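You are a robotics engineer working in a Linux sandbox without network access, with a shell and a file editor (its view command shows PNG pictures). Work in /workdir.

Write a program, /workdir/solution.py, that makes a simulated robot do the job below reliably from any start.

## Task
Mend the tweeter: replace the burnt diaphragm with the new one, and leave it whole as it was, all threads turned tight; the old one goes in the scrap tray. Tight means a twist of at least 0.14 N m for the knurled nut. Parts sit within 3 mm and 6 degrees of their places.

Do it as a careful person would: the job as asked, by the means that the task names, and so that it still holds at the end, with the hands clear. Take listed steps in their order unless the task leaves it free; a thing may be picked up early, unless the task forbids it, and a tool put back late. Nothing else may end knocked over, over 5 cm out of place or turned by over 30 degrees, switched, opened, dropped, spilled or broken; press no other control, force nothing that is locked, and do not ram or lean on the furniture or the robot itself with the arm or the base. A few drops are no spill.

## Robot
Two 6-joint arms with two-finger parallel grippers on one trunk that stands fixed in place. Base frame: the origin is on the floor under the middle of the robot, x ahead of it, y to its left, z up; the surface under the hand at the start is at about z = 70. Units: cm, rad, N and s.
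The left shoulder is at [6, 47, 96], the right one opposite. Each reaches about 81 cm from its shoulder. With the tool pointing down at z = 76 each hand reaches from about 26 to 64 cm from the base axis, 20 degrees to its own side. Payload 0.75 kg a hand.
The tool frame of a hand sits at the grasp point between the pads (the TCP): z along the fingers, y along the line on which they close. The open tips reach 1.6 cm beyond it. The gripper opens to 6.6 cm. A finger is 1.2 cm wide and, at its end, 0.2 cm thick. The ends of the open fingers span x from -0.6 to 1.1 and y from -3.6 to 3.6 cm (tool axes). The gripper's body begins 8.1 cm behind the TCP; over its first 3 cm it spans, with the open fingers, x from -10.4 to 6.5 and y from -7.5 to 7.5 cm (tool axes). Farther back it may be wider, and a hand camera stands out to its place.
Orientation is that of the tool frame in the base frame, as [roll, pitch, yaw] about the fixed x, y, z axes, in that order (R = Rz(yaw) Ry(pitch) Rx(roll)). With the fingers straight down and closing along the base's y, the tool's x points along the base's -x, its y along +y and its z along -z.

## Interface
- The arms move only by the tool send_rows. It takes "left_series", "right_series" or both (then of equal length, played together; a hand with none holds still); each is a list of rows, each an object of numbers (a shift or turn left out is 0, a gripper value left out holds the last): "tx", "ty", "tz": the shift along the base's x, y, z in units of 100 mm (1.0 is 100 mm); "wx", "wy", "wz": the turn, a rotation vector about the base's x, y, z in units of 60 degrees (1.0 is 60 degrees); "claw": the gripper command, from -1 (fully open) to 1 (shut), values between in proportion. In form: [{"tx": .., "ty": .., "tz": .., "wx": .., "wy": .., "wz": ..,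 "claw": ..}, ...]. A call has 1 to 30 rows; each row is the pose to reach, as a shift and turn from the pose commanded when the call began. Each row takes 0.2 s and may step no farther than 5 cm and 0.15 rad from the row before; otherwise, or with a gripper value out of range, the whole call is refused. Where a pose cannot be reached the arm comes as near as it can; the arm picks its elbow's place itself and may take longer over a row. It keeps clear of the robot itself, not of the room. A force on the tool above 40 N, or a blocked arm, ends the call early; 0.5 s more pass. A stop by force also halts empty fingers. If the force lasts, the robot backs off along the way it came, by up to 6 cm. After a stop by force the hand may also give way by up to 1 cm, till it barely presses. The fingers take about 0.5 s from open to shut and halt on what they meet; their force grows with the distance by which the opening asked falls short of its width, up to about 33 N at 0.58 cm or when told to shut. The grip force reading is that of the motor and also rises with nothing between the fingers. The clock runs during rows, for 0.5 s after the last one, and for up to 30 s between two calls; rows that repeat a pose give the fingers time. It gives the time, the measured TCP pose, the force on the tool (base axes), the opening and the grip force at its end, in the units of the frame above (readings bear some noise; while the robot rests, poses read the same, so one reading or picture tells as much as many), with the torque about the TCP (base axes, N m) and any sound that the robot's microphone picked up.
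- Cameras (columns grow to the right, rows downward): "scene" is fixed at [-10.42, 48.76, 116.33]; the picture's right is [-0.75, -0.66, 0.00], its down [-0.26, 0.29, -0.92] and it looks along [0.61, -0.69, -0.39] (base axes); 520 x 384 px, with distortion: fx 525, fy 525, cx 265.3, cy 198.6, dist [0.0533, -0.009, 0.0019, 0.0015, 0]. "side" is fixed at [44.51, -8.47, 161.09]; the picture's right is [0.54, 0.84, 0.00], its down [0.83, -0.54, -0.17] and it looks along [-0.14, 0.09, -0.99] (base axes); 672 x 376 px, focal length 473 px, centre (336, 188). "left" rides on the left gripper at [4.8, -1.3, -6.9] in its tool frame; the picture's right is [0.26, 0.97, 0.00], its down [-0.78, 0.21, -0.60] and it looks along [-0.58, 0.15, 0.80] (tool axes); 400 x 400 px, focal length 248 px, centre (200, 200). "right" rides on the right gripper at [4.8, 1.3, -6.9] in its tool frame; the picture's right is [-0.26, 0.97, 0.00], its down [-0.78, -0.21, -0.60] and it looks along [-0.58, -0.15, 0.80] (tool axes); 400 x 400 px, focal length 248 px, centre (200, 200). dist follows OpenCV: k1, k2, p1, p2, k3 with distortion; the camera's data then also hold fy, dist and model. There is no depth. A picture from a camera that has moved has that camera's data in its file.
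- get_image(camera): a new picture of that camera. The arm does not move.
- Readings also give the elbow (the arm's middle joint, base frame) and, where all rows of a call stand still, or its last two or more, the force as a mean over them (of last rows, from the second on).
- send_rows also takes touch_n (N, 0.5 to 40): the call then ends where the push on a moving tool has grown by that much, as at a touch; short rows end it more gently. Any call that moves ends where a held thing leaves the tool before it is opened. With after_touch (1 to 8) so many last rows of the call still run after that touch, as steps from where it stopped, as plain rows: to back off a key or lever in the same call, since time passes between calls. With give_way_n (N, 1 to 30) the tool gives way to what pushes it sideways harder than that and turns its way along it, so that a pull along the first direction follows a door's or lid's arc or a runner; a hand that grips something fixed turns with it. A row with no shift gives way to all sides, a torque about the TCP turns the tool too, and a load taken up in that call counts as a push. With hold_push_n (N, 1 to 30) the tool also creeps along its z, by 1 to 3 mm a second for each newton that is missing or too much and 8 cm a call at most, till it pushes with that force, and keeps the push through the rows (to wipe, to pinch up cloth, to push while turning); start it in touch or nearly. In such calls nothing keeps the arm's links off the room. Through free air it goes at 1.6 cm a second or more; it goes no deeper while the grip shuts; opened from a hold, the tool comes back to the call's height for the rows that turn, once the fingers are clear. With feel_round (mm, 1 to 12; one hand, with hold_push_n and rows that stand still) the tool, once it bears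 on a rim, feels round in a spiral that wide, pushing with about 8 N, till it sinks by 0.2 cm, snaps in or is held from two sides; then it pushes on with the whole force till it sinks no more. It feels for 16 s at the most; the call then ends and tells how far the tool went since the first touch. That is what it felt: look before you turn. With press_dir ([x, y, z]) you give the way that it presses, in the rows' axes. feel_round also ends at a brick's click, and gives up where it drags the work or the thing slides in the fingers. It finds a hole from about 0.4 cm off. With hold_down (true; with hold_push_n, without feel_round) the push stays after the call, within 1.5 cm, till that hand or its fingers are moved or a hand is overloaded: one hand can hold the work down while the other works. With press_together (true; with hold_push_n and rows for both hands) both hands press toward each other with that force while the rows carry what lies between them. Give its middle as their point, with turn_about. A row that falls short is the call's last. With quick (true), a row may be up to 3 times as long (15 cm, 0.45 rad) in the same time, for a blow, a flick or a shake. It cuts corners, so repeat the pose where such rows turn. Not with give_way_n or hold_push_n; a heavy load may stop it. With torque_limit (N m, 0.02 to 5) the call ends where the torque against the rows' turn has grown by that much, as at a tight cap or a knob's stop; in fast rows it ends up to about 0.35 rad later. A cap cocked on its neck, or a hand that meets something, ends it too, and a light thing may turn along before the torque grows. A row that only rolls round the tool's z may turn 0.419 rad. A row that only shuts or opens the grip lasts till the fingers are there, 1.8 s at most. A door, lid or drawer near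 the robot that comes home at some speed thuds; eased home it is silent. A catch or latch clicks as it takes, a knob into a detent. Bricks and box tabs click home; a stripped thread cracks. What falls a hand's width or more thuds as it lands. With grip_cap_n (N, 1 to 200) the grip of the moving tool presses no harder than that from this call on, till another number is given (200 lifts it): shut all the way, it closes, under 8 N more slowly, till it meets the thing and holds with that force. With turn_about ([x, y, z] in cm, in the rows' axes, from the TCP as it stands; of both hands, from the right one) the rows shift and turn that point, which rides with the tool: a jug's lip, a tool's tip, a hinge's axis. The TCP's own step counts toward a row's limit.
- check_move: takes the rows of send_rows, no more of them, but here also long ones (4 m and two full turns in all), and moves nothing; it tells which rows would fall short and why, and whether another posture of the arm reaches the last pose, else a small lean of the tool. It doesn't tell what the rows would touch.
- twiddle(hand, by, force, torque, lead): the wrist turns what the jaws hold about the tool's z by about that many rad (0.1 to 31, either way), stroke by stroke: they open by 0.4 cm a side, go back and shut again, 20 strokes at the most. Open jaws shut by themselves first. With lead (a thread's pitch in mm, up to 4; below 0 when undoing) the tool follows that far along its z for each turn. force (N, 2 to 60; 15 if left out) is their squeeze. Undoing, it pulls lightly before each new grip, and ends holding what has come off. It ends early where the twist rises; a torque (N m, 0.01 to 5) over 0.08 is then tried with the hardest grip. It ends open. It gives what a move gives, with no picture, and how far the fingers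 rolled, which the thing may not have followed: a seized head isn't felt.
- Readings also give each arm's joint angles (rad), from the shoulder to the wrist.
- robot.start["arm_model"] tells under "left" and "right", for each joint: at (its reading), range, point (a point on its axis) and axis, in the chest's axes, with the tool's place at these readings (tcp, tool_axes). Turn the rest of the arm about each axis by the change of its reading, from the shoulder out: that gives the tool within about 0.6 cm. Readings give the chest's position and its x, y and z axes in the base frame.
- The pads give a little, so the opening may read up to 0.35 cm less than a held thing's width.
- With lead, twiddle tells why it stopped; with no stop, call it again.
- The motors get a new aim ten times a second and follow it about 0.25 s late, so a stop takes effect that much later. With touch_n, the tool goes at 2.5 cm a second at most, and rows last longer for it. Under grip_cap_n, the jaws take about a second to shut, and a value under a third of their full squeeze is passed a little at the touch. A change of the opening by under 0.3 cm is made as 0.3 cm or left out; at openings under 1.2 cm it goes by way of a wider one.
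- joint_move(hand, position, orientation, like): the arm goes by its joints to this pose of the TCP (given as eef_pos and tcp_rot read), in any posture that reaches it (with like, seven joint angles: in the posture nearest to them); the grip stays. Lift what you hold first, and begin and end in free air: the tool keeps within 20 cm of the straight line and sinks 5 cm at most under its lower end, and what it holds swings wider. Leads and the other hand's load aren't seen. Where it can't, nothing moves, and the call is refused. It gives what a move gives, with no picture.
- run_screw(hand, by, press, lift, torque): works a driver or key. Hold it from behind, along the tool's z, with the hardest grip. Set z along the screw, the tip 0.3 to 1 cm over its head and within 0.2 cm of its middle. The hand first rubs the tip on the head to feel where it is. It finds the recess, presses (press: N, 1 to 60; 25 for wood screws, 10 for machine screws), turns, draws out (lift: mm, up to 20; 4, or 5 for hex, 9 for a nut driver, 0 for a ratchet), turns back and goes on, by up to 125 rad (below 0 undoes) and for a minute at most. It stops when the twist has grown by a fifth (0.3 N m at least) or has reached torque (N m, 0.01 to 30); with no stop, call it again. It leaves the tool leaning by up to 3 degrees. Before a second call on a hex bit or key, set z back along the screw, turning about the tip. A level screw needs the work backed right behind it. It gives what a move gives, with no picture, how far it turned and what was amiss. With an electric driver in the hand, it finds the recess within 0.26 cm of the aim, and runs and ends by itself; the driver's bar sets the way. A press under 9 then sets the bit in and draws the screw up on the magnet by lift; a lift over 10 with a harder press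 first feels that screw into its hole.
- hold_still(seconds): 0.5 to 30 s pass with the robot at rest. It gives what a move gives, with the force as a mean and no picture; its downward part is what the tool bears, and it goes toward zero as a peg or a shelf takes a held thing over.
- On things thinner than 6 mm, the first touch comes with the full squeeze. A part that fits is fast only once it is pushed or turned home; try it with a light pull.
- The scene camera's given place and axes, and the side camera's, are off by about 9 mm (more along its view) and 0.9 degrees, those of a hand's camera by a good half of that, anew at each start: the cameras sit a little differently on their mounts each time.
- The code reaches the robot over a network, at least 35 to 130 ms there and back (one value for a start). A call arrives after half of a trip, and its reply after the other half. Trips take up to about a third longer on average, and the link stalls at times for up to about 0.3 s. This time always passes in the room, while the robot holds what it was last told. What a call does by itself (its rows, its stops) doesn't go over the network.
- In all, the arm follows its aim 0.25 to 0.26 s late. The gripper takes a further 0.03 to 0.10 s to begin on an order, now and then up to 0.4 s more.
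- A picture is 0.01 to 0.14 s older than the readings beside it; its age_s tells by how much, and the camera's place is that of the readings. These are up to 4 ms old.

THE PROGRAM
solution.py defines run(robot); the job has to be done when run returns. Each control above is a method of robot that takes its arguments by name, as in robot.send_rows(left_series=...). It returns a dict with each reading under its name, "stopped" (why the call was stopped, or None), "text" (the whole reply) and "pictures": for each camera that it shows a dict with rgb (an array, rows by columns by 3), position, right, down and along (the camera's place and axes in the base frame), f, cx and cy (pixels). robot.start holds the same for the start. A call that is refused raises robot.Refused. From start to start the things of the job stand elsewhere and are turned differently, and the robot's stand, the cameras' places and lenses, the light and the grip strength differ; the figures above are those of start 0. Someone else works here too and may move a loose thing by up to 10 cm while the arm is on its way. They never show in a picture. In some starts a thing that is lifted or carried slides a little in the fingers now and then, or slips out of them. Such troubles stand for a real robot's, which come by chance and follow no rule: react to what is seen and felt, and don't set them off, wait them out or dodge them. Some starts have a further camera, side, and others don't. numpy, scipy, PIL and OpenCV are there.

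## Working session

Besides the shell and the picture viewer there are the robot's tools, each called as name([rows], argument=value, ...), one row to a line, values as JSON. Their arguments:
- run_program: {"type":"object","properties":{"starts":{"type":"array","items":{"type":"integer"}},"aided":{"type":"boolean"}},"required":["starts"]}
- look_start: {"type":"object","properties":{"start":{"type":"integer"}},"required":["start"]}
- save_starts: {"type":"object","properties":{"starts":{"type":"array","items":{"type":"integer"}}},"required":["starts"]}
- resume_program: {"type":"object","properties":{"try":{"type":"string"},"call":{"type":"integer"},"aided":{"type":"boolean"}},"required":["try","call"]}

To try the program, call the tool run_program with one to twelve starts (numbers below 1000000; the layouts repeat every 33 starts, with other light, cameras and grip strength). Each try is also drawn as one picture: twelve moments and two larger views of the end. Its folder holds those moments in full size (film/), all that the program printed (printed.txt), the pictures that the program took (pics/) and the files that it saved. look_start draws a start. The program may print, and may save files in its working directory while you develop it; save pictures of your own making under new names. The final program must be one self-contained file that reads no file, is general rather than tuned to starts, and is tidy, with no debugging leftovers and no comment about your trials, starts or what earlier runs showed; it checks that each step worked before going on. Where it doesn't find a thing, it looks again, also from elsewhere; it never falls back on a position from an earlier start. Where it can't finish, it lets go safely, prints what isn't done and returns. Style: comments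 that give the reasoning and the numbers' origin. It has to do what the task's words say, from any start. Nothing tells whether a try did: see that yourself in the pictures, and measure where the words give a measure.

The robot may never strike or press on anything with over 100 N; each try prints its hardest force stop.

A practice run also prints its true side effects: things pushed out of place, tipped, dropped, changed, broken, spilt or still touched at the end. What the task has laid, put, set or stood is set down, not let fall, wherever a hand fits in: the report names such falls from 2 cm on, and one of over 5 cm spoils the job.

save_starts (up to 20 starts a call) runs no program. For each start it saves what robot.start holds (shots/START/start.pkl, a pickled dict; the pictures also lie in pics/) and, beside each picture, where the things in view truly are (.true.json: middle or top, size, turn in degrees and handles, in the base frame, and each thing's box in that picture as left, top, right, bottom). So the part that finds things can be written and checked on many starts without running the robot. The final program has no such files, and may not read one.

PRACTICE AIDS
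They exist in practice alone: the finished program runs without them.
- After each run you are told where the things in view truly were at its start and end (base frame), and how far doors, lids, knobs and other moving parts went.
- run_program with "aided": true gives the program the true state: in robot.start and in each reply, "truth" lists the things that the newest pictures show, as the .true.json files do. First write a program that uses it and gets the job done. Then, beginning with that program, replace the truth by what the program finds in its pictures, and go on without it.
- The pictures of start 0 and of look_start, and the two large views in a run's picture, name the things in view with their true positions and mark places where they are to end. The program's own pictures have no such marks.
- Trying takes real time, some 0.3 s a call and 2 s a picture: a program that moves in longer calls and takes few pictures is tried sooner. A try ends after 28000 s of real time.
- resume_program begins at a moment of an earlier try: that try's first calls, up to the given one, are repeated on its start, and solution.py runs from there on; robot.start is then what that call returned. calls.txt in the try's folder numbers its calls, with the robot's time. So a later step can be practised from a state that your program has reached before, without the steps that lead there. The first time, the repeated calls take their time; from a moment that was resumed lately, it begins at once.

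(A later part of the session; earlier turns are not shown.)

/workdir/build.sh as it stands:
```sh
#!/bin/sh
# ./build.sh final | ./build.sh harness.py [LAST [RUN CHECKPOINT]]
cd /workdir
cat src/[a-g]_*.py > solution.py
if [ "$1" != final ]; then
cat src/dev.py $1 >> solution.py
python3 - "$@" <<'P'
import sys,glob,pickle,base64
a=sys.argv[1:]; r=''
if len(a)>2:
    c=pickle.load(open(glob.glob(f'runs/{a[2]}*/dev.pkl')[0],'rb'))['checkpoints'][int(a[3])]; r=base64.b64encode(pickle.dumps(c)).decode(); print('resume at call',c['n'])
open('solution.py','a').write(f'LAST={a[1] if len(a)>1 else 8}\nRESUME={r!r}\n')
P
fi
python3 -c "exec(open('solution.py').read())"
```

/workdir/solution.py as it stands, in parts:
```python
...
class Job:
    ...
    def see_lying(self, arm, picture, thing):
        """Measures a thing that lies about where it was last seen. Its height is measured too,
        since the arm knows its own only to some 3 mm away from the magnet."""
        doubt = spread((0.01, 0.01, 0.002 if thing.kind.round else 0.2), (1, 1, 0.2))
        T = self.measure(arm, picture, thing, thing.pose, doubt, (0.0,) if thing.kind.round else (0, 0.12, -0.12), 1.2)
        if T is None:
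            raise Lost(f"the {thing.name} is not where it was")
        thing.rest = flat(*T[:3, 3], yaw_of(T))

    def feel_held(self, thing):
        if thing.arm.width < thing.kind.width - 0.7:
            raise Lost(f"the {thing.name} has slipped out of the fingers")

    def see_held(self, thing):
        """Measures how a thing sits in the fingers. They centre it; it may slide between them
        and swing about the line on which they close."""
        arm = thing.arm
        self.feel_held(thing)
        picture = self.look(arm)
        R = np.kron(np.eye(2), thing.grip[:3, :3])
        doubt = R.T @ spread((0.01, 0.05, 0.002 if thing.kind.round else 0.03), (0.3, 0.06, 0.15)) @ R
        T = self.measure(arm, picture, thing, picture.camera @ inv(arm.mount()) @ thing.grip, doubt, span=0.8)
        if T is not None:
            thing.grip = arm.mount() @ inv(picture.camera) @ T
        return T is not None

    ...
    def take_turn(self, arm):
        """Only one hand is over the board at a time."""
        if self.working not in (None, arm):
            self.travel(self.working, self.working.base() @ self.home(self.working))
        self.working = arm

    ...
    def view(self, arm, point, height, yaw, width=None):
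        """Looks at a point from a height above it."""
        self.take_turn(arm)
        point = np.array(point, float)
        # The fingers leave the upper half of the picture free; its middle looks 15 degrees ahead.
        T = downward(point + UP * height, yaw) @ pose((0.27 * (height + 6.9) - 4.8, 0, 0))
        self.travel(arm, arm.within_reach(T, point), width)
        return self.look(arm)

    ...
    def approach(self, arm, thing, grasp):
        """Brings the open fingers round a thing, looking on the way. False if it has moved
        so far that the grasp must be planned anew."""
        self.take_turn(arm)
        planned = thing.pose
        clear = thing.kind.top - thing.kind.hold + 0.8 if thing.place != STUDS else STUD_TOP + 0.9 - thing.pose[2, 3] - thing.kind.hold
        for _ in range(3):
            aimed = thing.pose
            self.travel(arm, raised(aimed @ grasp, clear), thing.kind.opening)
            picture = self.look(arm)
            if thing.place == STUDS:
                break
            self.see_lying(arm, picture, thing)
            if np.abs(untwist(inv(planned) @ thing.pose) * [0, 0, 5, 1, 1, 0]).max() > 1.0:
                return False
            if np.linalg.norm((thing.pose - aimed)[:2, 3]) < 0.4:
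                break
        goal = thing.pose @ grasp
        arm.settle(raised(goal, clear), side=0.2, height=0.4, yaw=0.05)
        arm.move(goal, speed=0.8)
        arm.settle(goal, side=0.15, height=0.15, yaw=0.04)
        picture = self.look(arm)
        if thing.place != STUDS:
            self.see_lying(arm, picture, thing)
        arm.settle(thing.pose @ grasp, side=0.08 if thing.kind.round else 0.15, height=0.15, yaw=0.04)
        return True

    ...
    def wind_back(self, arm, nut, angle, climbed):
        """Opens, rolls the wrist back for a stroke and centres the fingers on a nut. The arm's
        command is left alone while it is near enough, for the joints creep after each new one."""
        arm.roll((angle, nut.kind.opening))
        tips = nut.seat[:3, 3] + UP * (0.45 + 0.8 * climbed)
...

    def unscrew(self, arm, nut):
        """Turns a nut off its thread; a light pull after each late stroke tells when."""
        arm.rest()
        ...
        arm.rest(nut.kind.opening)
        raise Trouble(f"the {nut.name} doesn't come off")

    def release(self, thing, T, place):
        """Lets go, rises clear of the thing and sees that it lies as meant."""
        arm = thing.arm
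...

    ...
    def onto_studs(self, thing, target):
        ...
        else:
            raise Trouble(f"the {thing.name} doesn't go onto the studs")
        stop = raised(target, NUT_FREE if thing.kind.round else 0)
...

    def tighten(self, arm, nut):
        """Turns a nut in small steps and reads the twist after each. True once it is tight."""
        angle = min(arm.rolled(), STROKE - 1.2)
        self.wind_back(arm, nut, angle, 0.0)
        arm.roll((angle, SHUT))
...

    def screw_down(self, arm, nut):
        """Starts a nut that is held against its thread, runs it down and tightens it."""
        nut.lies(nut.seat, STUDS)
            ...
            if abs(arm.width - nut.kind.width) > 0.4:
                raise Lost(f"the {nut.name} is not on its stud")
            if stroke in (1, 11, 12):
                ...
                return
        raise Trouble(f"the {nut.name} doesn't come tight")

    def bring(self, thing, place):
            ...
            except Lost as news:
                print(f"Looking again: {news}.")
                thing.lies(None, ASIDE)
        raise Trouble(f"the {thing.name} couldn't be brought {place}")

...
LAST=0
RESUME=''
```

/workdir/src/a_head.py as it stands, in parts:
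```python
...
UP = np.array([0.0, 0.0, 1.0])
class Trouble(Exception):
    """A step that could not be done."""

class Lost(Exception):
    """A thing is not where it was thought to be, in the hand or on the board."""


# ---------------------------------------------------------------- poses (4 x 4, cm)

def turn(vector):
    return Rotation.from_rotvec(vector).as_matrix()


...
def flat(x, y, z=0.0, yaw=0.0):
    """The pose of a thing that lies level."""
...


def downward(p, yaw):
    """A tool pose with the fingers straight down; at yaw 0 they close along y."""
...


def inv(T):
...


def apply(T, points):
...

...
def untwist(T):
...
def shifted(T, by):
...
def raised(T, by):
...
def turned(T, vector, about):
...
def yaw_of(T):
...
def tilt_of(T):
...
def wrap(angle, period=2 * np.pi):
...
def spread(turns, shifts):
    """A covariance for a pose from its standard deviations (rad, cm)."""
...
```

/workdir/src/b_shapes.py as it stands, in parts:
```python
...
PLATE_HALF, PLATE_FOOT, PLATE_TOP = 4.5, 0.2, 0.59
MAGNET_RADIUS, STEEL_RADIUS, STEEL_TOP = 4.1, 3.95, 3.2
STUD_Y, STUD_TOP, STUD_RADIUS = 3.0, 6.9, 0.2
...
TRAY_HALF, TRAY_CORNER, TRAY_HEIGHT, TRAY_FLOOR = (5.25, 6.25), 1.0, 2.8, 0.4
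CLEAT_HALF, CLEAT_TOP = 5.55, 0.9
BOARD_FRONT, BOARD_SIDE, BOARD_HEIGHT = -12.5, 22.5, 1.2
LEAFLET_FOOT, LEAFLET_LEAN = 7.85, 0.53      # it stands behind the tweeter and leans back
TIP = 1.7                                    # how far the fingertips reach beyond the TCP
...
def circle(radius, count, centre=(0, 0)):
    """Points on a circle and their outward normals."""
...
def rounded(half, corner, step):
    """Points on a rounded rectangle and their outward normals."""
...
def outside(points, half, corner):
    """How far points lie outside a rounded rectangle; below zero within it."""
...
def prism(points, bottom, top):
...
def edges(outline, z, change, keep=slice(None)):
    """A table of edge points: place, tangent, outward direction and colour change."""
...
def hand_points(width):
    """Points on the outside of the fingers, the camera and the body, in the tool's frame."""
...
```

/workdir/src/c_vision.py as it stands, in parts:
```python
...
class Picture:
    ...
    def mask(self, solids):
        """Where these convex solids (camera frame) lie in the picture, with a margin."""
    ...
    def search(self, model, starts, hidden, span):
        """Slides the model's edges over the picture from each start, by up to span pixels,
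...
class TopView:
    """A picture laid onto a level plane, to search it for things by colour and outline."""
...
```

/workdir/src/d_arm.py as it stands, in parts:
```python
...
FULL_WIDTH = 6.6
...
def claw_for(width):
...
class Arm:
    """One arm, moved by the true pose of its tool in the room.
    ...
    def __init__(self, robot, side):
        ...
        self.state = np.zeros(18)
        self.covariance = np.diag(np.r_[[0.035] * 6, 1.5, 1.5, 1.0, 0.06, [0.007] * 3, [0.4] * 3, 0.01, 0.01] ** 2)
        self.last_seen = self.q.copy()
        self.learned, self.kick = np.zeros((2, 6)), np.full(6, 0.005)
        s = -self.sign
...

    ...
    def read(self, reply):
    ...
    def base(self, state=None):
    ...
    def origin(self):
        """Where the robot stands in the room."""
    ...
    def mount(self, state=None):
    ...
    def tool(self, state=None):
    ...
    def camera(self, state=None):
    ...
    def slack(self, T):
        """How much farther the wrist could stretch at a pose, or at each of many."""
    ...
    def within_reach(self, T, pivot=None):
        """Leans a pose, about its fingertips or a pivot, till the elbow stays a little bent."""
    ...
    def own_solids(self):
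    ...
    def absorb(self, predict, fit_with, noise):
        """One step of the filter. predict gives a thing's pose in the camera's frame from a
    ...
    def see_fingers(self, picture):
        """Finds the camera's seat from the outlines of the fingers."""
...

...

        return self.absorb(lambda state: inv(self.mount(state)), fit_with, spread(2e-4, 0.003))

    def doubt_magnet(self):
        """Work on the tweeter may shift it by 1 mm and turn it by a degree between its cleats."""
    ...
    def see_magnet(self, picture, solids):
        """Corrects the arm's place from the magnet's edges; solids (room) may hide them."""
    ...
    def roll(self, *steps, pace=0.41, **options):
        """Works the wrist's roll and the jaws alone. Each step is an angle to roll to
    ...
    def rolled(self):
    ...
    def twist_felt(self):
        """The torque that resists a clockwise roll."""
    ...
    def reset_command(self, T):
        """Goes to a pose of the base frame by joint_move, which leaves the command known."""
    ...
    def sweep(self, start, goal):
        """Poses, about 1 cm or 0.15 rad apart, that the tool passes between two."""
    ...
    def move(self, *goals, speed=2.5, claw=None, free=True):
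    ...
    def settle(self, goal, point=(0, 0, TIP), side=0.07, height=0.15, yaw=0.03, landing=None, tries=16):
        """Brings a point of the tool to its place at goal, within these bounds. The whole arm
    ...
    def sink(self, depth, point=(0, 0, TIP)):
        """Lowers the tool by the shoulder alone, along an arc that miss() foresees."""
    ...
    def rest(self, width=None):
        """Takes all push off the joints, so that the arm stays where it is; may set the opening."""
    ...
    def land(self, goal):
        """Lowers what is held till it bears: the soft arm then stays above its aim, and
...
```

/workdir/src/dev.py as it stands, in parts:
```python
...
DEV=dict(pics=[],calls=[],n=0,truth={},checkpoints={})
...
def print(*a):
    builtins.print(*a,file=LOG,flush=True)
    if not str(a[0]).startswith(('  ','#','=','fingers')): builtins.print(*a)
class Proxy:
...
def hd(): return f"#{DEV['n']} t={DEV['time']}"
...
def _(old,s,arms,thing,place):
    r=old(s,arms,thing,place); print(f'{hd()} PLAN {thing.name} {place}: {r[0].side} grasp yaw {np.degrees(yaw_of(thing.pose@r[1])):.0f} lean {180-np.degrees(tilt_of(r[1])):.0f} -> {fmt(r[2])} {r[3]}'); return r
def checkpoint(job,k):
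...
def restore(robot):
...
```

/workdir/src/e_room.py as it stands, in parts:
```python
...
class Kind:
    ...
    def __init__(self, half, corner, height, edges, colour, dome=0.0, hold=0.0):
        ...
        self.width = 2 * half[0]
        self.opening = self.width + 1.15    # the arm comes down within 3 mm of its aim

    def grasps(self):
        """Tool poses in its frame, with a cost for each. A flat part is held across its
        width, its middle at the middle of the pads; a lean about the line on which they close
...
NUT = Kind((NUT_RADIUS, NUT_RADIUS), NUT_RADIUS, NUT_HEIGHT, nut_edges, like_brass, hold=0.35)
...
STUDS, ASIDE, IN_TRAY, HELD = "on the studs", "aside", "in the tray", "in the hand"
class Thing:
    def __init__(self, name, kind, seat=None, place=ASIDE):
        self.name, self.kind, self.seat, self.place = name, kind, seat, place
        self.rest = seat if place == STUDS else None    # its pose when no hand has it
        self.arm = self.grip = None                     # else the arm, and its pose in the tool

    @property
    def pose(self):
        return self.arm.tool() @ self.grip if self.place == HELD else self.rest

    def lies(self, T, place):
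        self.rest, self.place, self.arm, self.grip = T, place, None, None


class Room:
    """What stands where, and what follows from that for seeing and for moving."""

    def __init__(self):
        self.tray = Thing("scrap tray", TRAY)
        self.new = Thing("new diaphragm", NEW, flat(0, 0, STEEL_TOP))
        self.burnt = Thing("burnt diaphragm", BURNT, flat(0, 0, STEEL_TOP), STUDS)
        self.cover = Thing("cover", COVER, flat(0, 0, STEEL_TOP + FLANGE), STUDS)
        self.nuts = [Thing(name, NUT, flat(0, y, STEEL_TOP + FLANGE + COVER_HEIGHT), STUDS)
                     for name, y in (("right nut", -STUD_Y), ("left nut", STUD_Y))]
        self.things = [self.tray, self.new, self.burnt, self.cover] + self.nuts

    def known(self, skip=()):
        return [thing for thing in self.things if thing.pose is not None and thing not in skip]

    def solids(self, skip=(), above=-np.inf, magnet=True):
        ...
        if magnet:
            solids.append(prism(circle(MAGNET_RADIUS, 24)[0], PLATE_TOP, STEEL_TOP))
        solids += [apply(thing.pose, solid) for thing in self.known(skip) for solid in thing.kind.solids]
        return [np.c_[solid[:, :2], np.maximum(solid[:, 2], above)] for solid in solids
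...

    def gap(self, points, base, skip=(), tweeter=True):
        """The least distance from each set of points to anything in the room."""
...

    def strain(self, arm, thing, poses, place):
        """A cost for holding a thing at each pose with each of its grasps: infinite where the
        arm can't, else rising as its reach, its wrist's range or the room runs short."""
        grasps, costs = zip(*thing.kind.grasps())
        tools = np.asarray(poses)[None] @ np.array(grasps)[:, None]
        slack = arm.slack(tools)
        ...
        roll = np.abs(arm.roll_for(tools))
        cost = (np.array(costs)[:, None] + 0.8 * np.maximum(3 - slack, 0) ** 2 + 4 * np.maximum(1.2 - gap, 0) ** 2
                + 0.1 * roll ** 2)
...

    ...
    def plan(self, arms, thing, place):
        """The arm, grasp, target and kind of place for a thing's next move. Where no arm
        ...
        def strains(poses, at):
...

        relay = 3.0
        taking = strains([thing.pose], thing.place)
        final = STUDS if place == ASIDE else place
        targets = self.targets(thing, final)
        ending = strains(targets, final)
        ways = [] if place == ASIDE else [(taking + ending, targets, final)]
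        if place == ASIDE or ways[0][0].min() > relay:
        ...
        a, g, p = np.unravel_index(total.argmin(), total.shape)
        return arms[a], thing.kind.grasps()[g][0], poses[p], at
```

View /workdir/v/a.png

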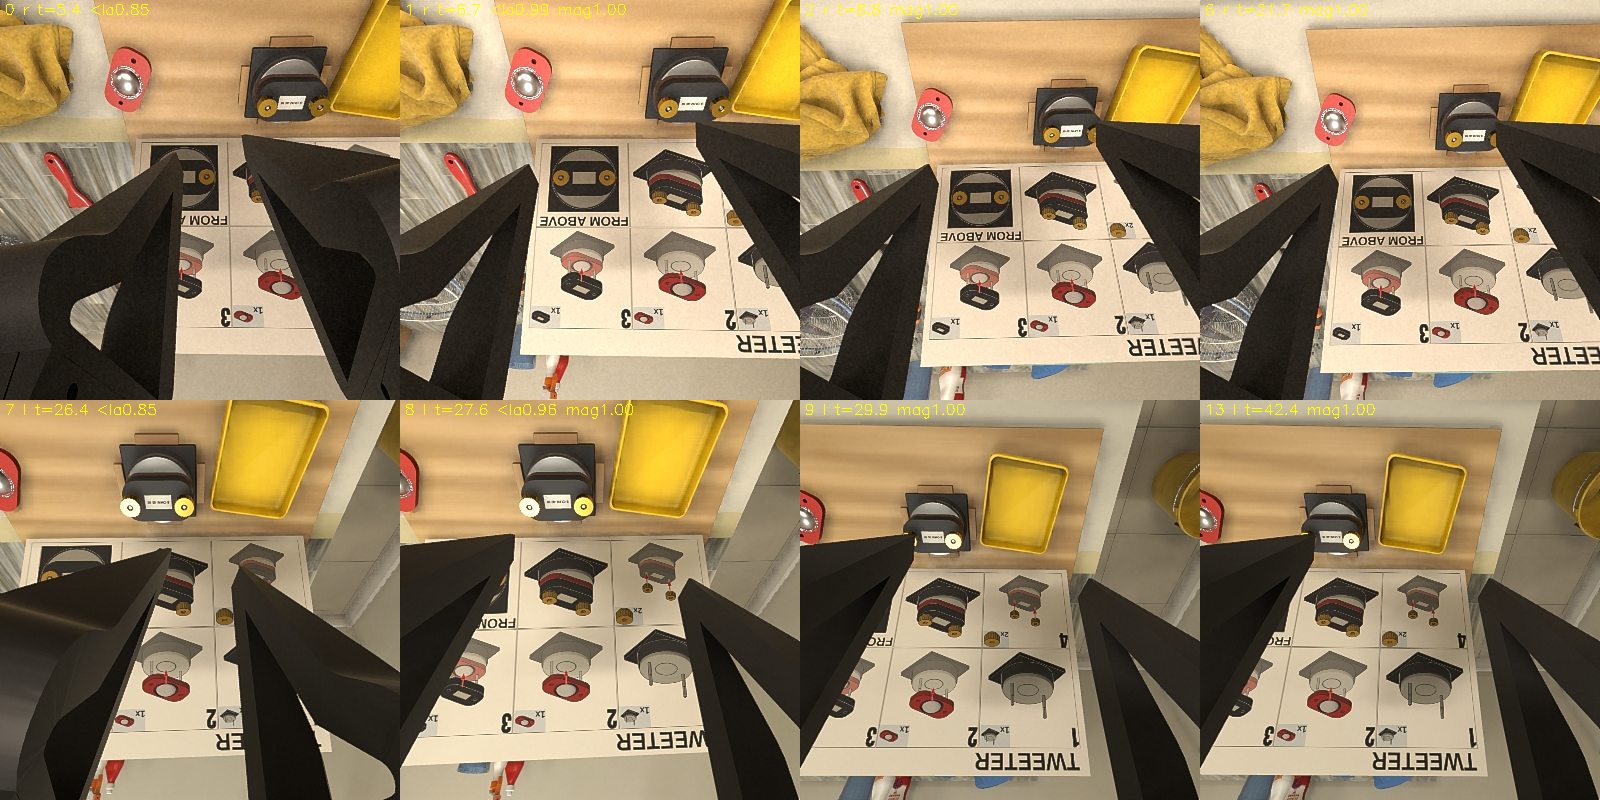

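```bash
cd /workdir && cp -r src old/src_0 && python3 - <<'P'
import re
def sub(f,a,b):
    s=open(f).read(); assert s.count(a)==1,(f,a,s.count(a)); open(f,'w').write(s.replace(a,b))
sub('src/a_head.py','''class Lost(Exception):
    """A thing is not where it was thought to be, in the hand or on the board."""
''','''class Lost(Exception):
    """A thing is not where it was thought to be, in the hand or on the board."""

    def __init__(self, thing, how):
        super().__init__(f"the {thing.name} {how}")
        self.thing = thing
''')
sub('src/d_arm.py','[0.035] * 6, 1.5, 1.5, 1.0, 0.06,','[0.035] * 6, 4.0, 4.0, 1.0, 0.06,')
sub('src/e_room.py','''        self.rest = seat if place == STUDS else None    # its pose when no hand has it
        self.arm = self.grip = None                     # else the arm, and its pose in the tool

    @property
    def pose(self):
        return self.arm.tool() @ self.grip if self.place == HELD else self.rest

    def lies(self, T, place):
        self.rest, self.place, self.arm, self.grip = T, place, None, None
''','''        self.rest = seat if place == STUDS else None    # its pose when no hand has it
        self.arm = self.grasp = self.grip = None        # else the arm, the grasp, its pose in the tool
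        self.last = np.eye(4)                           # where it was before it was lost
        self.tight = False

    @property
    def pose(self):
        return self.arm.tool() @ self.grip if self.place == HELD else self.rest

    def lies(self, T, place):
        self.rest, self.place, self.arm, self.grip = T, place, None, None

    def lose(self):
        self.last = self.last if self.pose is None else self.pose
        self.lies(None, ASIDE)

    def is_at(self, place):
        if self.pose is None or self.place != place:
            return False
        if place != STUDS:
            return True
        # The task allows 3 mm and 6 degrees; the studs leave less play than that.
        seated = np.abs((self.rest - self.seat)[:3, 3]).max() < 0.3
        return self.tight if self.kind is NUT else seated and abs(wrap(yaw_of(self.rest), np.pi)) < 0.1
''')
sub('src/e_room.py','''            solids.append(prism(circle(MAGNET_RADIUS, 24)[0], PLATE_TOP, STEEL_TOP))
''','''            solids += [prism(circle(MAGNET_RADIUS, 24)[0], PLATE_TOP, STEEL_TOP),
                       prism(rounded((CLEAT_HALF, CLEAT_HALF), 2.5, 1.0)[0], 0.0, CLEAT_TOP)]
''')
sub('src/e_room.py','''    def strain(self, arm, thing, poses, place):''','''    def lying_at(self, thing, x, y, yaw):
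        """The pose and kind of place of a thing that lies there: in the tray, on the board
        or on the table."""
        if thing is not self.tray and self.tray.pose is not None:
            if outside(apply(inv(self.tray.pose), (x, y, 0)), TRAY_HALF, TRAY_CORNER) < 0:
                return flat(x, y, TRAY_FLOOR, yaw), IN_TRAY
        return flat(x, y, 0.0 if on_board(x, y) else -BOARD_HEIGHT, yaw), ASIDE

    def strain(self, arm, thing, poses, place):''')
sub('src/e_room.py','''        grasps, costs = zip(*thing.kind.grasps())
        tools = np.asarray(poses)[None] @ np.array(grasps)[:, None]''','''        tools = np.asarray(poses)[None] @ thing.kind.grasps[:, None]''')
sub('src/e_room.py','(np.array(costs)[:, None] + 0.8','(thing.kind.costs[:, None] + 0.8')
sub('src/e_room.py','''within 3 mm of its aim

    def grasps(self):''','''within 3 mm of its aim
        self.grasps, self.costs = map(np.array, zip(*self.ways_to_hold()))

    def ways_to_hold(self):''')
sub('src/e_room.py','''        taking = strains([thing.pose], thing.place)
''','''        taking = strains([thing.pose], thing.place)
        if thing.place == HELD:
            taking[:] = np.inf
            taking[arms.index(thing.arm), thing.grasp] = 0
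''')
sub('src/e_room.py','return arms[a], thing.kind.grasps()[g][0], poses[p], at','return arms[a], g, poses[p], at')
sub('src/e_room.py','''class Room:
''','''def on_board(x, y):
    return (x > BOARD_FRONT) & (np.abs(y) < BOARD_SIDE)


class Room:
''')
P
cat > src/f_job.py <<'E'

# ---------------------------------------------------------------- the job

BOARD_Z = 71.2         # the board lies on a table at about 70; the pictures refine this
STROKE = 2.85          # rad to either side; the wrist's range is 3.05
NUT_FREE = 0.45        # cm that a nut climbs, in about six turns, before it comes off
SHUT = 0.0
TIGHT = 0.14           # N m, from the task


class Job:
    def __init__(self, robot):
        self.arms = [Arm(robot, "right"), Arm(robot, "left")]
        self.room = Room()
        self.working = None

    # ---- seeing

    def look(self, arm):
        picture = arm.picture()
        if arm.fingers_seen < 2 and not self.held_by(arm) and arm.see_fingers(picture):
            picture.camera = arm.camera()
        # From low down and far aside the magnet shows only as a corner, which misleads.
        x, y, z = arm.tool()[:3, 3]
        picture.magnet = arm.see_magnet(picture, self.room.solids(magnet=False)) if np.hypot(x, y) < z + 2 else None
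        return picture

    def hidden(self, arm, picture, skip, height):
        solids = [apply(inv(picture.camera), solid) for solid in self.room.solids(skip, height)]
        return picture.mask(arm.own_solids() + solids)

    def measure(self, arm, picture, thing, expected, doubt, turns=(0.0,), span=0.0, least=0.5):
        """Fits a thing near an expected pose; gives its pose in the room, or None where less
        than the least share of its outline is met."""
        kind = thing.kind
        prior = inv(picture.camera) @ expected
        if prior[2, 3] < 3:
            return None
        inside = self.room.lying_at(thing, *expected[:2, 3], 0.0)[1] == IN_TRAY
        hidden = self.hidden(arm, picture, [thing] + [self.room.tray] * inside, expected[2, 3] + kind.height)
        fits = [picture.fit(kind.edges, prior, doubt, hidden, None, (5, 4, 3, 2, 2))]
        if span and fits[0].share < 0.8:
            start = picture.search(kind.edges, [prior @ flat(0, 0, 0, yaw) for yaw in turns], hidden,
                                   2 * int(span * picture.f / prior[2, 3] / 2 + 1))
            fits.append(picture.fit(kind.edges, prior, doubt, hidden, start, (6, 4, 3, 2, 2)))
        fit = max(fits, key=lambda fit: fit.share * fit.count)
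        if fit.share < least or fit.count < 0.3 * len(kind.edges(inv(prior)[:3, 3])):
            return None
        return picture.camera @ fit.pose

    def measure_lying(self, arm, picture, thing, expected, least=0.5):
        """The height is measured too, since the arm knows its own only to some 3 mm away
        from the magnet."""
        doubt = spread((0.01, 0.01, 0.002 if thing.kind.round else 0.2), (1, 1, 0.2))
        turns = (0.0,) if thing.kind.round else (0, 0.12, -0.12)
        T = self.measure(arm, picture, thing, expected, doubt, turns, 1.2, least)
        return None if T is None else flat(*T[:3, 3], yaw_of(T))

    def see_lying(self, arm, picture, thing):
        """Measures a thing that lies about where it was last seen."""
        T = self.measure_lying(arm, picture, thing, thing.pose)
        if T is None:
            raise Lost(thing, "is not where it was")
        thing.rest = T

    def held_by(self, arm):
        return [thing for thing in self.room.things if thing.arm is arm]

    def feel_held(self, thing):
        if thing.arm.width < thing.kind.width - 0.7:
            raise Lost(thing, "has slipped out of the fingers")

    def see_held(self, thing):
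        """Measures how a thing sits in the fingers. They centre it; it may slide between them
        and swing about the line on which they close."""
        arm = thing.arm
        self.feel_held(thing)
        picture = self.look(arm)
        R = np.kron(np.eye(2), thing.grip[:3, :3])
        doubt = R.T @ spread((0.01, 0.05, 0.002 if thing.kind.round else 0.03), (0.3, 0.06, 0.15)) @ R
        T = self.measure(arm, picture, thing, picture.camera @ inv(arm.mount()) @ thing.grip, doubt, span=0.8)
        if T is not None:
            thing.grip = arm.mount() @ inv(picture.camera) @ T
        return T is not None

    # ---- searching

    def overview(self, arm):
        return self.view(arm, (-3, 8 * arm.sign, 0), 32, -0.25 * arm.sign, FULL_WIDTH)

    def locate(self, arm):
        """Finds the tweeter from high above the table. Till then the room's frame is the base's."""
        self.take_turn(arm)
        for x, y, yaw in ((29, 6, -0.25), (34, 0, -0.25), (27, 14, 0.0), (36, 12, 0.2), (26, -4, -0.5)):
            at = (x, y * arm.sign, BOARD_Z + 28)
            for width in (2.6, FULL_WIDTH):
                arm.move(turned(downward(at, yaw * arm.sign), (0, -0.17, 0), at), speed=3.5, claw=claw_for(width))
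                picture = arm.picture()
                arm.see_fingers(picture)
            picture.camera = arm.camera()
            top = TopView(picture, picture.mask(arm.own_solids()), (20, 58), (-28, 28), BOARD_Z + 2)
            state, covariance = arm.state.copy(), arm.covariance.copy()
            for spot in top.spots((PLATE_HALF, PLATE_HALF), 1.0, like_tweeter, top.seen):
                for turn_by in (0.0, 0.2, -0.2):
                    arm.state[6:10] = *-turn(UP * turn_by) @ (*spot[:2], BOARD_Z), turn_by
                    fit = arm.see_magnet(picture, self.room.solids(magnet=False))
                    if fit is not None and fit.share > 0.85:
                        break
                    arm.state, arm.covariance = state.copy(), covariance.copy()
                else:
                    continue
                # A drawing in the leaflet could pass in one picture, but not in two.
                if self.overview(arm).magnet is not None:
                    return
                arm.state, arm.covariance = state, covariance
                break
        raise Trouble("the tweeter can't be found")

    def spots(self, arm, picture, thing):
        """The poses and places where a picture shows a thing's colour and outline."""
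        kind, room = thing.kind, self.room
        # Brass and the tray are much the same colour; any other part may be seen in the tray.
        skip = [thing] if kind is NUT else [thing, room.tray]
        top = TopView(picture, self.hidden(arm, picture, skip, 0.0), (BOARD_FRONT - 6, LEAFLET_FOOT),
                      (-BOARD_SIDE - 6, BOARD_SIDE + 6), kind.height)
        spots = top.spots(kind.half, kind.corner, kind.colour, on_board(top.grid[..., 0], top.grid[..., 1]))
        # Its two ends look alike: take it to have turned as little as may be.
        before = yaw_of(thing.last)
        return [room.lying_at(thing, x, y, before + wrap(yaw - before, np.pi)) for x, y, yaw in spots]

    def pick_out(self, arm, picture, thing):
        """Takes the first spot in a picture whose edges are the thing's too. True if there is one."""
        for guess, place in self.spots(arm, picture, thing):
            T = self.measure_lying(arm, picture, thing, guess, 0.7)
            if T is not None:
                thing.lies(T, place)
                return True
        return False

    def nearest_arm(self, point):
        return max(self.arms, key=lambda arm: arm.slack(downward(point, 0)))

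    def find(self, thing):
        """Searches for a thing: where it was last, from high up, and then all over the board."""
        last = thing.last[:3, 3]
        if thing.seat is not None and last[2] > STEEL_TOP / 2 and np.hypot(*last[:2]) < 2 * MAGNET_RADIUS:
            arm = self.nearest_arm(thing.seat[:3, 3])
            picture = self.view(arm, thing.seat[:3, 3], 10, 0.0, FULL_WIDTH)
            for rise in (0.0, NUT_FREE):
                seat = raised(thing.seat, rise)
                T = self.measure(arm, picture, thing, seat, spread(0.02, (0.1, 0.1, 0.15)), least=0.7)
                if T is not None:
                    thing.lies(flat(*T[:3, 3], yaw_of(T)), STUDS)
                    return
        points = [(x, y, 0) for x in (-9, 1) for y in (-20, -10, 0, 10, 20) if (x, y) != (1, 0)]
        points.sort(key=lambda point: np.linalg.norm(point - last))
        views = [((np.clip(last[0], BOARD_FRONT, 2), last[1], 0), 20, 0.0)]
        views += [((-3, 8 * sign, 0), 32, -0.25 * sign) for sign in ((1, -1) if last[1] > 0 else (-1, 1))]
        views += [(point, 14, yaw) for yaw in (0.0, 0.6) for point in points]
        for point, height, yaw in views:
            arm = self.nearest_arm(point)
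            if self.pick_out(arm, self.view(arm, point, height, yaw, FULL_WIDTH), thing):
                return
        raise Trouble(f"the {thing.name} can't be found")

    def survey(self):
        """Learns each arm's errors from views of the magnet, and finds the tray and the new part."""
        for arm in self.arms:
            arm.reset_command(self.home(arm))
        for arm in self.arms:
            self.locate(arm)
            views = ((14, 0.0, 3.3), (8, 1.2 * arm.sign, FULL_WIDTH), (8, -0.9 * arm.sign, 5.9))
            if not any([self.view(arm, (0, 0, 4), *view).magnet for view in views]):
                raise Trouble("the tweeter doesn't look from near as it did from above")
            picture = self.overview(arm)
            for thing in (self.room.tray, self.room.new):
                if thing.pose is None:
                    self.pick_out(arm, picture, thing)

    # ---- moving

    def home(self, arm):
        return downward((30, 30 * arm.sign, BOARD_Z + 26), 0)

    def take_turn(self, arm):
        """Only one hand is over the board at a time."""
        if self.working not in (None, arm):
            self.travel(self.working, self.working.base() @ self.home(self.working))
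        self.working = arm

    def travel(self, arm, goal, width=None):
        """Goes to a pose by the lowest way that clears everything; an empty hand may set its opening."""
        start, goal = arm.tool(), arm.within_reach(goal)
        held = self.held_by(arm)
        width = None if held else width
        points = hand_points(max(arm.width, width or 0))
        for thing in held:
            points = np.r_[points, apply(thing.grip, thing.kind.foot)]
        # Anything loose may have been moved into a longer way; the tray is the tallest.
        floor = TRAY_HEIGHT + 0.6 if np.linalg.norm((goal - start)[:2, 3]) > 3 else -np.inf
        for height in np.arange(min(start[2, 3], goal[2, 3], 31), 32, 0.5):
            first, last = (arm.within_reach(raised(T, max(height - T[2, 3], 0))) for T in (start, goal))
            way = np.array([apply(T, points) for T in arm.sweep(first, last)])
            if way[..., 2].min() > floor and self.room.gap(way, arm.origin()).min() > 0.8:
                break
        goals = [T for T, other in ((first, start), (last, goal)) if T[2, 3] - other[2, 3] > 0.2] + [goal]
        arm.move(*goals, speed=1.5 if held else 3.5, claw=None if width is None else claw_for(width))
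        for thing in held:
            self.feel_held(thing)

    def view(self, arm, point, height, yaw, width=None):
        """Looks at a point from a height above it."""
        self.take_turn(arm)
        point = np.array(point, float)
        # The fingers leave the upper half of the picture free; its middle looks 15 degrees ahead.
        T = downward(point + UP * height, yaw) @ pose((0.27 * (height + 6.9) - 4.8, 0, 0))
        self.travel(arm, arm.within_reach(T, point), width)
        return self.look(arm)

    # ---- taking things

    def approach(self, arm, thing, grasp):
        """Brings the open fingers round a thing, looking on the way. False if it has moved
        so far that the grasp must be planned anew."""
        self.take_turn(arm)
        planned = thing.pose
        top = STUD_TOP - planned[2, 3] if thing.place == STUDS else thing.kind.top
        clear = top + 0.9 - thing.kind.hold
        for _ in range(3):
            aimed = thing.pose
            self.travel(arm, raised(aimed @ grasp, clear), thing.kind.opening)
            picture = self.look(arm)
            if thing.place == STUDS:
                break
            self.see_lying(arm, picture, thing)
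            if np.abs(untwist(inv(planned) @ thing.pose) * [0, 0, 5, 1, 1, 0]).max() > 1.0:
                return False
            if np.linalg.norm((thing.pose - aimed)[:2, 3]) < 0.4:
                break
        goal = thing.pose @ grasp
        arm.settle(raised(goal, clear), side=0.2, height=0.4, yaw=0.05)
        arm.move(goal, speed=0.8)
        arm.settle(goal, side=0.15, height=0.15, yaw=0.04)
        picture = self.look(arm)
        if thing.place != STUDS:
            self.see_lying(arm, picture, thing)
        arm.settle(thing.pose @ grasp, side=0.08 if thing.kind.round else 0.15, height=0.15, yaw=0.04)
        return True

    def grip(self, arm, thing):
        arm.rest(SHUT)
        if abs(arm.width - thing.kind.width + 0.15) > 0.35:
            arm.rest(thing.kind.opening)
            raise Lost(thing, "is not between the fingers")

    def take(self, arm, thing, grasp):
        """Grips a thing, or unscrews it, and lifts it straight up till it is clear."""
        on_studs = thing.place == STUDS
        if thing.kind is NUT and on_studs:
            self.unscrew(arm, thing)
        else:
            self.grip(arm, thing)
        if on_studs:
            for each in self.arms:
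                each.doubt_magnet()
        if thing.kind is NUT:
            # A nut is round, so its frame may be taken to have turned with the hand.
            thing.rest = flat(*thing.rest[:3, 3], yaw_of(arm.tool() @ inv(NUT.grasps[grasp])))
        clear = STUD_TOP + 0.8 - thing.pose[2, 3] if on_studs else 1.2
        thing.grip = inv(arm.tool()) @ thing.pose
        thing.grip[1, 3] = 0
        thing.arm, thing.grasp, thing.place = arm, grasp, HELD
        arm.move(raised(arm.tool(), clear), speed=0.4, free=False)
        self.see_held(thing)

    # ---- leaving things

    def release(self, thing, T, place):
        """Lets go, rises clear of the thing and sees that it lies as meant."""
        arm = thing.arm
        arm.rest(thing.kind.opening)
        thing.lies(T, place)
        clear = STUD_TOP + 0.9 - T[2, 3] if place == STUDS else 3.0 if place == IN_TRAY else thing.kind.top + 0.8
        arm.move(raised(arm.tool(), clear), speed=0.8)
        self.see_lying(arm, self.look(arm), thing)

    def tray_is_there(self, thing, target):
        """Looks from over the tray, high enough to see its rim, whether it has stayed in place."""
        arm, tray = thing.arm, self.room.tray
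        self.travel(arm, raised(target, 9) @ inv(thing.grip))
        planned = tray.pose
        self.see_lying(arm, self.look(arm), tray)
        return np.linalg.norm((tray.pose - planned)[:2, 3]) < 0.8

    def set_down(self, thing, target, place):
        arm = thing.arm
        self.travel(arm, raised(target, 3.2 if place == IN_TRAY else 1.2) @ inv(thing.grip))
        self.see_held(thing)
        goal = target @ inv(thing.grip)
        arm.settle(raised(goal, 0.7), side=0.3, height=0.3, yaw=0.05)
        arm.land(goal)
        self.feel_held(thing)
        self.release(thing, flat(*thing.pose[:2, 3], target[2, 3], yaw_of(thing.pose)), place)

    def onto_studs(self, thing, target):
        """Brings a part's holes over the studs and lowers it as far as it goes. The holes
        leave 1 mm of play; a part that lands on a stud's end is lifted and aimed again."""
        arm = thing.arm
        above = raised(target, STUD_TOP + 0.45 - target[2, 3])
        stop = raised(target, NUT_FREE if thing.kind is NUT else 0)
        self.travel(arm, raised(above, 0.5) @ inv(thing.grip))
        for _ in range(8):
            for side in (0.15, 0.06, 0.06):
                self.see_held(thing)
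                arm.settle(above @ inv(thing.grip), thing.grip[:3, 3], side, 0.25,
                           1 if thing.kind.round else 0.012, landing=STUD_TOP, tries=10)
            for _ in range(3):
                before = thing.pose[2, 3]
                arm.sink(before - STUD_TOP + 0.55, thing.grip[:3, 3])
                if thing.pose[2, 3] < STUD_TOP - 0.3 or thing.pose[2, 3] > before - 0.06:
                    break
            self.see_held(thing)
            if thing.pose[2, 3] < STUD_TOP - 0.15 and tilt_of(thing.pose) < 0.08 and self.slide_down(thing, stop):
                return
            arm.move(raised(above, 0.3) @ inv(thing.grip), speed=0.4, free=False)
        raise Trouble(f"the {thing.name} doesn't go onto the studs")

    def slide_down(self, thing, stop):
        """Lowers a part along the studs by steps, so that a catch meets only a light push."""
        height = thing.pose[2, 3] - stop[2, 3]
        for _ in range(6):
            aim = max(height - 0.9, -0.25)
            thing.arm.move(raised(stop, aim) @ inv(thing.grip), speed=0.25, free=False)
            before, height = height, thing.pose[2, 3] - stop[2, 3]
            if aim == -0.25 or height > before - 0.25:
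                break
        self.see_held(thing)
        return thing.pose[2, 3] < stop[2, 3] + 0.2

    # ---- the nuts

    def wind_back(self, arm, nut, angle, climbed):
        """Opens, rolls the wrist back for a stroke and centres the fingers on a nut. The arm's
        command is left alone while it is near enough, for the joints creep after each new one."""
        arm.roll((angle, nut.kind.opening))
        tips = nut.seat[:3, 3] + UP * (0.45 + 0.8 * climbed)
        miss = tips - apply(arm.tool(), (0, 0, TIP))
        if abs(miss[2]) > 0.25 or np.linalg.norm(miss[:2]) > 0.25:
            arm.settle(downward(tips + UP * TIP, yaw_of(arm.tool())), side=0.12, height=0.18, yaw=1)
            arm.rest()

    def unscrew(self, arm, nut):
        """Turns a nut off its thread; a light pull after each late stroke tells when."""
        arm.rest()
        for stroke in range(16):
            climbed = min(0.07 * stroke, NUT_FREE)
            self.wind_back(arm, nut, STROKE, climbed)
            arm.roll((STROKE, SHUT), (-STROKE, SHUT))
            if abs(arm.width - nut.kind.width) > 0.4:
                arm.rest(nut.kind.opening)
                raise Lost(nut, "is not between the fingers")
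            if stroke >= 6:
                before = arm.tool()
                arm.move(raised(before, 0.5), free=False)
                risen = arm.tool()[2, 3] - before[2, 3]
                if risen > 0.25:
                    nut.rest = raised(nut.seat, NUT_FREE + risen)
                    return
                arm.rest()
        raise Trouble(f"the {nut.name} doesn't come off")

    def tighten(self, arm, nut):
        """Turns a nut in small steps and reads the twist after each. True once it is tight.
        The wrist's friction and the noise each make up to 0.03 N m of a reading, so it must
        be well over TIGHT; a weak grip that creeps on the knurl is given three goes."""
        for enough in (0.26, 0.22, 0.19):
            angle = min(arm.rolled(), STROKE - 1.3)
            self.wind_back(arm, nut, angle, 0.0)
            arm.roll((angle, SHUT))
            twists, best = [0.0], 0.0
            for step in range(1, 17):
                if not arm.roll((angle + 0.08 * step, SHUT)):
                    break
                twists.append(arm.twist_felt())
                best = max(best, np.mean(twists[-2:]))
                # Fingers that slip on the knurl walk off it within a radian.
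                if best > 0.26 or np.sum(np.array(twists) > TIGHT) > 8:
                    break
            arm.rest(nut.kind.opening)
            if best > enough or best < 0.12:
                return best > enough
        return False

    def screw_down(self, arm, nut):
        """Starts a nut that is held against its thread, runs it down and tightens it."""
        nut.lies(nut.seat, STUDS)
        for stroke in range(24):
            if stroke:
                self.wind_back(arm, nut, -STROKE, max(NUT_FREE - 0.07 * stroke, 0))
                arm.roll((-STROKE, SHUT))
            if abs(arm.width - nut.kind.width) > 0.4:
                arm.rest(nut.kind.opening)
                raise Lost(nut, "is not on its stud")
            if stroke in (1, 11, 12):
                # The first stroke may be too short to catch the thread; by the 11th it has missed.
                arm.move(raised(arm.tool(), -0.2), free=False)
            # The stop comes 0.25 s late, so the strokes slow down where the seat is due.
            ran = arm.roll((STROKE, SHUT), pace=0.41 if stroke < 6 else 0.25, torque_limit=0.1)
            if stroke in (0, 1, 11, 12) or not ran:
                arm.rest(nut.kind.opening)
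            if not ran and self.tighten(arm, nut):
                arm.move(raised(arm.tool(), 2.0))
                self.see_lying(arm, self.look(arm), nut)
                nut.tight = nut.rest[2, 3] < nut.seat[2, 3] + 0.25
                return
        raise Trouble(f"the {nut.name} doesn't come tight")

    # ---- the steps

    def advance(self, thing, place):
        """Takes the next step in bringing a thing to a place."""
        arm, grasp, target, at = self.room.plan(self.arms, thing, place)
        if thing.place != HELD:
            if not self.approach(arm, thing, thing.kind.grasps[grasp]):
                return
            if thing.kind is NUT and thing.place == place == STUDS:
                self.grip(arm, thing)
                self.screw_down(arm, thing)
            else:
                self.take(arm, thing, grasp)
            return
        self.take_turn(arm)
        if at == STUDS:
            self.onto_studs(thing, target)
            if thing.kind is NUT:
                self.screw_down(arm, thing)
            else:
                self.release(thing, target, STUDS)
        elif at == ASIDE or self.tray_is_there(thing, target):
            self.set_down(thing, target, at)

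    def bring(self, thing, place):
        """Brings a thing to a place, and finds again whatever is lost on the way."""
        for _ in range(20):
            try:
                for each in self.room.things:
                    if each.pose is None:
                        self.find(each)
                if thing.is_at(place):
                    return
                self.advance(thing, place)
            except Lost as news:
                print(f"Looking again: {news}.")
                news.thing.lose()
        raise Trouble(f"the {thing.name} couldn't be brought {place}")

    def steps(self):
        room = self.room
        return [(nut, ASIDE) for nut in room.nuts] + [
            (room.cover, ASIDE), (room.burnt, IN_TRAY), (room.new, STUDS), (room.cover, STUDS)] + [
            (nut, STUDS) for nut in room.nuts]
E
python3 - <<'P'
def sub(f,a,b):
    s=open(f).read(); assert s.count(a)==1,(f,a,s.count(a)); open(f,'w').write(s.replace(a,b))
sub('/workdir/src/d_arm.py','''        self.last_seen = self.q.copy()
        self.learned,''','''        self.last_seen, self.fingers_seen = self.q.copy(), 0
        self.learned,''')
sub('/workdir/src/d_arm.py','''        return self.absorb(lambda state: inv(self.mount(state)), fit_with, spread(2e-4, 0.003))
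''','''        fit = self.absorb(lambda state: inv(self.mount(state)), fit_with, spread(2e-4, 0.003))
        self.fingers_seen += fit is not None
        return fit
''')
sub('/workdir/src/dev.py','np.degrees(yaw_of(thing.pose@r[1])):.0f} lean {180-np.degrees(tilt_of(r[1])):.0f}','np.degrees(yaw_of(thing.pose@thing.kind.grasps[r[1]])):.0f} lean {180-np.degrees(tilt_of(thing.kind.grasps[r[1]])):.0f}')
sub('/workdir/src/dev.py',"""    r=old(s,arms,thing,place); print(f'{hd()} PLAN""","""    r=old(s,arms,thing,place); print(f' {hd()} PLAN""")
sub('/workdir/src/dev.py',"startswith(('  ','#','=','fingers'))","startswith((' ','#','=','fingers'))")
P
cat > x3.py <<'E'
def run(robot):
    robot=Proxy(robot)
    try:
        if RESUME: job,first=restore(robot); DEV['job']=job
        else: job=DEV['job']=Job(robot); job.survey(); first=0
        for k,(thing,place) in list(enumerate(job.steps()))[first:LAST]:
            checkpoint(job,k); job.bring(thing,place)
        checkpoint(job,LAST); job.take_turn(None); print('done',DEV['time'])
    except Exception: print(traceback.format_exc()[-700:])
    finally: DEV.pop('job',0); pickle.dump(DEV,open('dev.pkl','wb'))
E
./build.sh x3.py 1 && echo ok
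```

```text
ok
```

```bash
cd /workdir && cat > ed.py <<'E'
def sub(f,a,b):
    f='/workdir/src/'+f; s=open(f).read(); assert s.count(a)==1,(f,a,s.count(a)); open(f,'w').write(s.replace(a,b))
E
python3 - <<'P'
from ed import sub
sub('f_job.py','''                news.thing.lose()
''','''                news.thing.lose()
                self.back_off()
''')
sub('f_job.py','''    def travel(self, arm, goal, width=None):''','''    def back_off(self):
        """Lifts the working hand straight up from among things that may have shifted."""
        arm = self.working
        if arm is not None and arm.tool()[2, 3] < STUD_TOP + 3:
            arm.move(raised(arm.tool(), 3), speed=0.8)

    def travel(self, arm, goal, width=None):''')
P
./build.sh x3.py 1
```

```text
(no output)
```

run_program(starts=[5,6,8], aided=true)

```text
start 5: the program ran to its end; ended at 41 s after 31 calls; force stops 0; side effects: none; picture: runs/015_start5/film.png
truly, at the start (base frame, cm): new diaphragm middle [39.2, -19.7, 72.0], turned -3.0 degrees; black back cover middle [38.5, -2.0, 76.0], turned -90.0 degrees; knurled nut middle [38.5, 1.0, 77.5], turned -90.0 degrees; knurled nut middle [38.5, -5.0, 77.5], turned -90.0 degrees; burnt diaphragm middle [38.5, -2.0, 75.2], turned -90.0 degrees; scrap top [39.5, 13.0, 71.6], turned -90.0 degrees; scrap tray middle [39.5, 13.0, 72.6], turned -90.0 degrees; driver magnet middle [38.5, -2.0, 74.6], turned -90.0 degrees; tweeter leaflet middle [56.0, -2.0, 84.5], turned -90.0 degrees; service board middle [46.0, -2.0, 71.0], turned -90.0 degrees; small yellow t-shirt middle [36.2, -42.1, 72.6], its own corners (two of the hem, then the upper outer ends) [[38.0, -42.9, 70.1], [34.6, -37.1, 70.1], [32.4, -33.4, 70.5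], [42.8, -49.4, 70.1]], the middle of its top edge [36.1, -30.6, 70.1], 24% lying open
truly, at the end (base frame, cm): new diaphragm middle [39.2, -19.7, 72.0], turned -3.0 degrees; black back cover middle [38.5, -2.0, 76.0], turned -90.0 degrees; knurled nut middle [38.5, 1.0, 77.5], turned -90.0 degrees; knurled nut middle [38.5, -5.0, 77.5], turned -90.0 degrees; burnt diaphragm middle [38.5, -2.0, 75.2], turned -90.0 degrees; scrap top [39.5, 13.0, 71.6], turned -90.0 degrees; small yellow t-shirt middle [36.2, -42.1, 72.6], its own corners (two of the hem, then the upper outer ends) [[38.0, -42.9, 70.1], [34.6, -37.1, 70.1], [32.4, -33.4, 70.5], [42.8, -49.4, 70.1]], the middle of its top edge [36.1, -30.6, 70.1], 24% lying open; driver magnet middle [38.5, -2.0, 74.6], turned -90.0 degrees; scrap tray middle [39.5, 13.0, 72.6], turned -90.0 degrees; tweeter leaflet middle [56.0, -2.0, 84.5], turned -90.0 degrees; service board middle [46.0, -2.0, 71.0], turned -90.0 degrees; paint brush middle [61.0, -38.0, 70.8], turned 5.0 degrees
Traceback (most recent call last):
  File "solution.py", line 1667, in run
    checkpoint(job,k); job.bring(thing,place)
    ~~~~~~~~~~^^^^^^^
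  File "solution.py", line 1648, in checkpoint
    rb=job.robot; job.robot=None
       ^^^^^^^^^
AttributeError: 'Job' object has no attribute 'robot'. Did you mean: 'room'?

start 6: the program ran to its end; ended at 42 s after 31 calls; force stops 0; side effects: none; picture: runs/015_start6/film.png
truly, at the start (base frame, cm): new diaphragm middle [37.1, -4.1, 72.0], turned 41.0 degrees; black back cover middle [38.5, 8.0, 76.0], turned -90.0 degrees; knurled nut middle [38.5, 11.0, 77.5], turned -90.0 degrees; knurled nut middle [38.5, 5.0, 77.5], turned -90.0 degrees; burnt diaphragm middle [38.5, 8.0, 75.2], turned -90.0 degrees; scrap top [39.5, 23.0, 71.6], turned -90.0 degrees; scrap tray middle [39.5, 23.0, 72.6], turned -90.0 degrees; driver magnet middle [38.5, 8.0, 74.6], turned -90.0 degrees; tweeter leaflet middle [56.0, 8.0, 84.5], turned -90.0 degrees; service board middle [46.0, 8.0, 71.0], turned -90.0 degrees; small yellow t-shirt middle [36.2, -32.1, 72.6], its own corners (two of the hem, then the upper outer ends) [[38.0, -32.9, 70.1], [34.6, -27.1, 70.1], [32.4, -23.4, 70.5], [42.8, -39.4, 70.1]], the middle of its top edge [36.1, -20.6, 70.1], 24% lying open
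truly, at the end (base frame, cm): new diaphragm middle [37.1, -4.1, 72.0], turned 41.0 degrees; black back cover middle [38.5, 8.0, 76.0], turned -90.0 degrees; knurled nut middle [38.5, 11.0, 77.5], turned -90.0 degrees; knurled nut middle [38.5, 5.0, 77.5], turned -90.0 degrees; burnt diaphragm middle [38.5, 8.0, 75.2], turned -90.0 degrees; scrap top [39.5, 23.0, 71.6], turned -90.0 degrees; small yellow t-shirt middle [36.2, -32.1, 72.6], its own corners (two of the hem, then the upper outer ends) [[38.0, -32.9, 70.1], [34.6, -27.1, 70.1], [32.4, -23.4, 70.5], [42.8, -39.4, 70.1]], the middle of its top edge [36.1, -20.6, 70.1], 24% lying open; driver magnet middle [38.5, 8.0, 74.6], turned -90.0 degrees; scrap tray middle [39.5, 23.0, 72.6], turned -90.0 degrees; tweeter leaflet middle [56.0, 8.0, 84.5], turned -90.0 degrees; service board middle [46.0, 8.0, 71.0], turned -90.0 degrees; paint brush middle [61.0, -28.0, 70.8], turned 5.0 degrees
Traceback (most recent call last):
  File "solution.py", line 1667, in run
    checkpoint(job,k); job.bring(thing,place)
    ~~~~~~~~~~^^^^^^^
  File "solution.py", line 1648, in checkpoint
    rb=job.robot; job.robot=None
       ^^^^^^^^^
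AttributeError: 'Job' object has no attribute 'robot'. Did you mean: 'room'?

start 8: the program ran to its end; ended at 42 s after 31 calls; force stops 0; side effects: none; picture: runs/015_start8/film.png
truly, at the start (base frame, cm): new diaphragm middle [40.2, -20.5, 72.0], turned -112.0 degrees; black back cover middle [43.5, -2.0, 76.0], turned -90.0 degrees; knurled nut middle [43.5, 1.0, 77.5], turned -90.0 degrees; knurled nut middle [43.5, -5.0, 77.5], turned -90.0 degrees; burnt diaphragm middle [43.5, -2.0, 75.2], turned -90.0 degrees; scrap top [44.5, 13.0, 71.6], turned -90.0 degrees; scrap tray middle [44.5, 13.0, 72.6], turned -90.0 degrees; driver magnet middle [43.5, -2.0, 74.6], turned -90.0 degrees; service board middle [51.0, -2.0, 71.0], turned -90.0 degrees; tweeter leaflet middle [61.0, -2.0, 84.5], turned -90.0 degrees; small yellow t-shirt middle [41.2, -42.1, 72.6], its own corners (two of the hem, then the upper outer ends) [[43.0, -42.9, 70.1], [39.6, -37.1, 70.1], [37.4, -33.4, 70.5], [47.8, -49.4, 70.1]], the middle of its top edge [41.1, -30.6, 70.1], 24% lying open
truly, at the end (base frame, cm): new diaphragm middle [40.2, -20.5, 72.0], turned -112.0 degrees; black back cover middle [43.5, -2.0, 76.0], turned -90.0 degrees; knurled nut middle [43.5, 1.0, 77.5], turned -90.0 degrees; knurled nut middle [43.5, -5.0, 77.5], turned -90.0 degrees; burnt diaphragm middle [43.5, -2.0, 75.2], turned -90.0 degrees; scrap top [44.5, 13.0, 71.6], turned -90.0 degrees; small yellow t-shirt middle [41.2, -42.1, 72.6], its own corners (two of the hem, then the upper outer ends) [[43.0, -42.9, 70.1], [39.6, -37.1, 70.1], [37.4, -33.4, 70.5], [47.8, -49.4, 70.1]], the middle of its top edge [41.1, -30.6, 70.1], 24% lying open; driver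 magnet middle [43.5, -2.0, 74.6], turned -90.0 degrees; scrap tray middle [44.5, 13.0, 72.6], turned -90.0 degrees; tweeter leaflet middle [61.0, -2.0, 84.5], turned -90.0 degrees; service board middle [51.0, -2.0, 71.0], turned -90.0 degrees
Traceback (most recent call last):
  File "solution.py", line 1667, in run
    checkpoint(job,k); job.bring(thing,place)
    ~~~~~~~~~~^^^^^^^
  File "solution.py", line 1648, in checkpoint
    rb=job.robot; job.robot=None
       ^^^^^^^^^
AttributeError: 'Job' object has no attribute 'robot'. Did you mean: 'room'?
```

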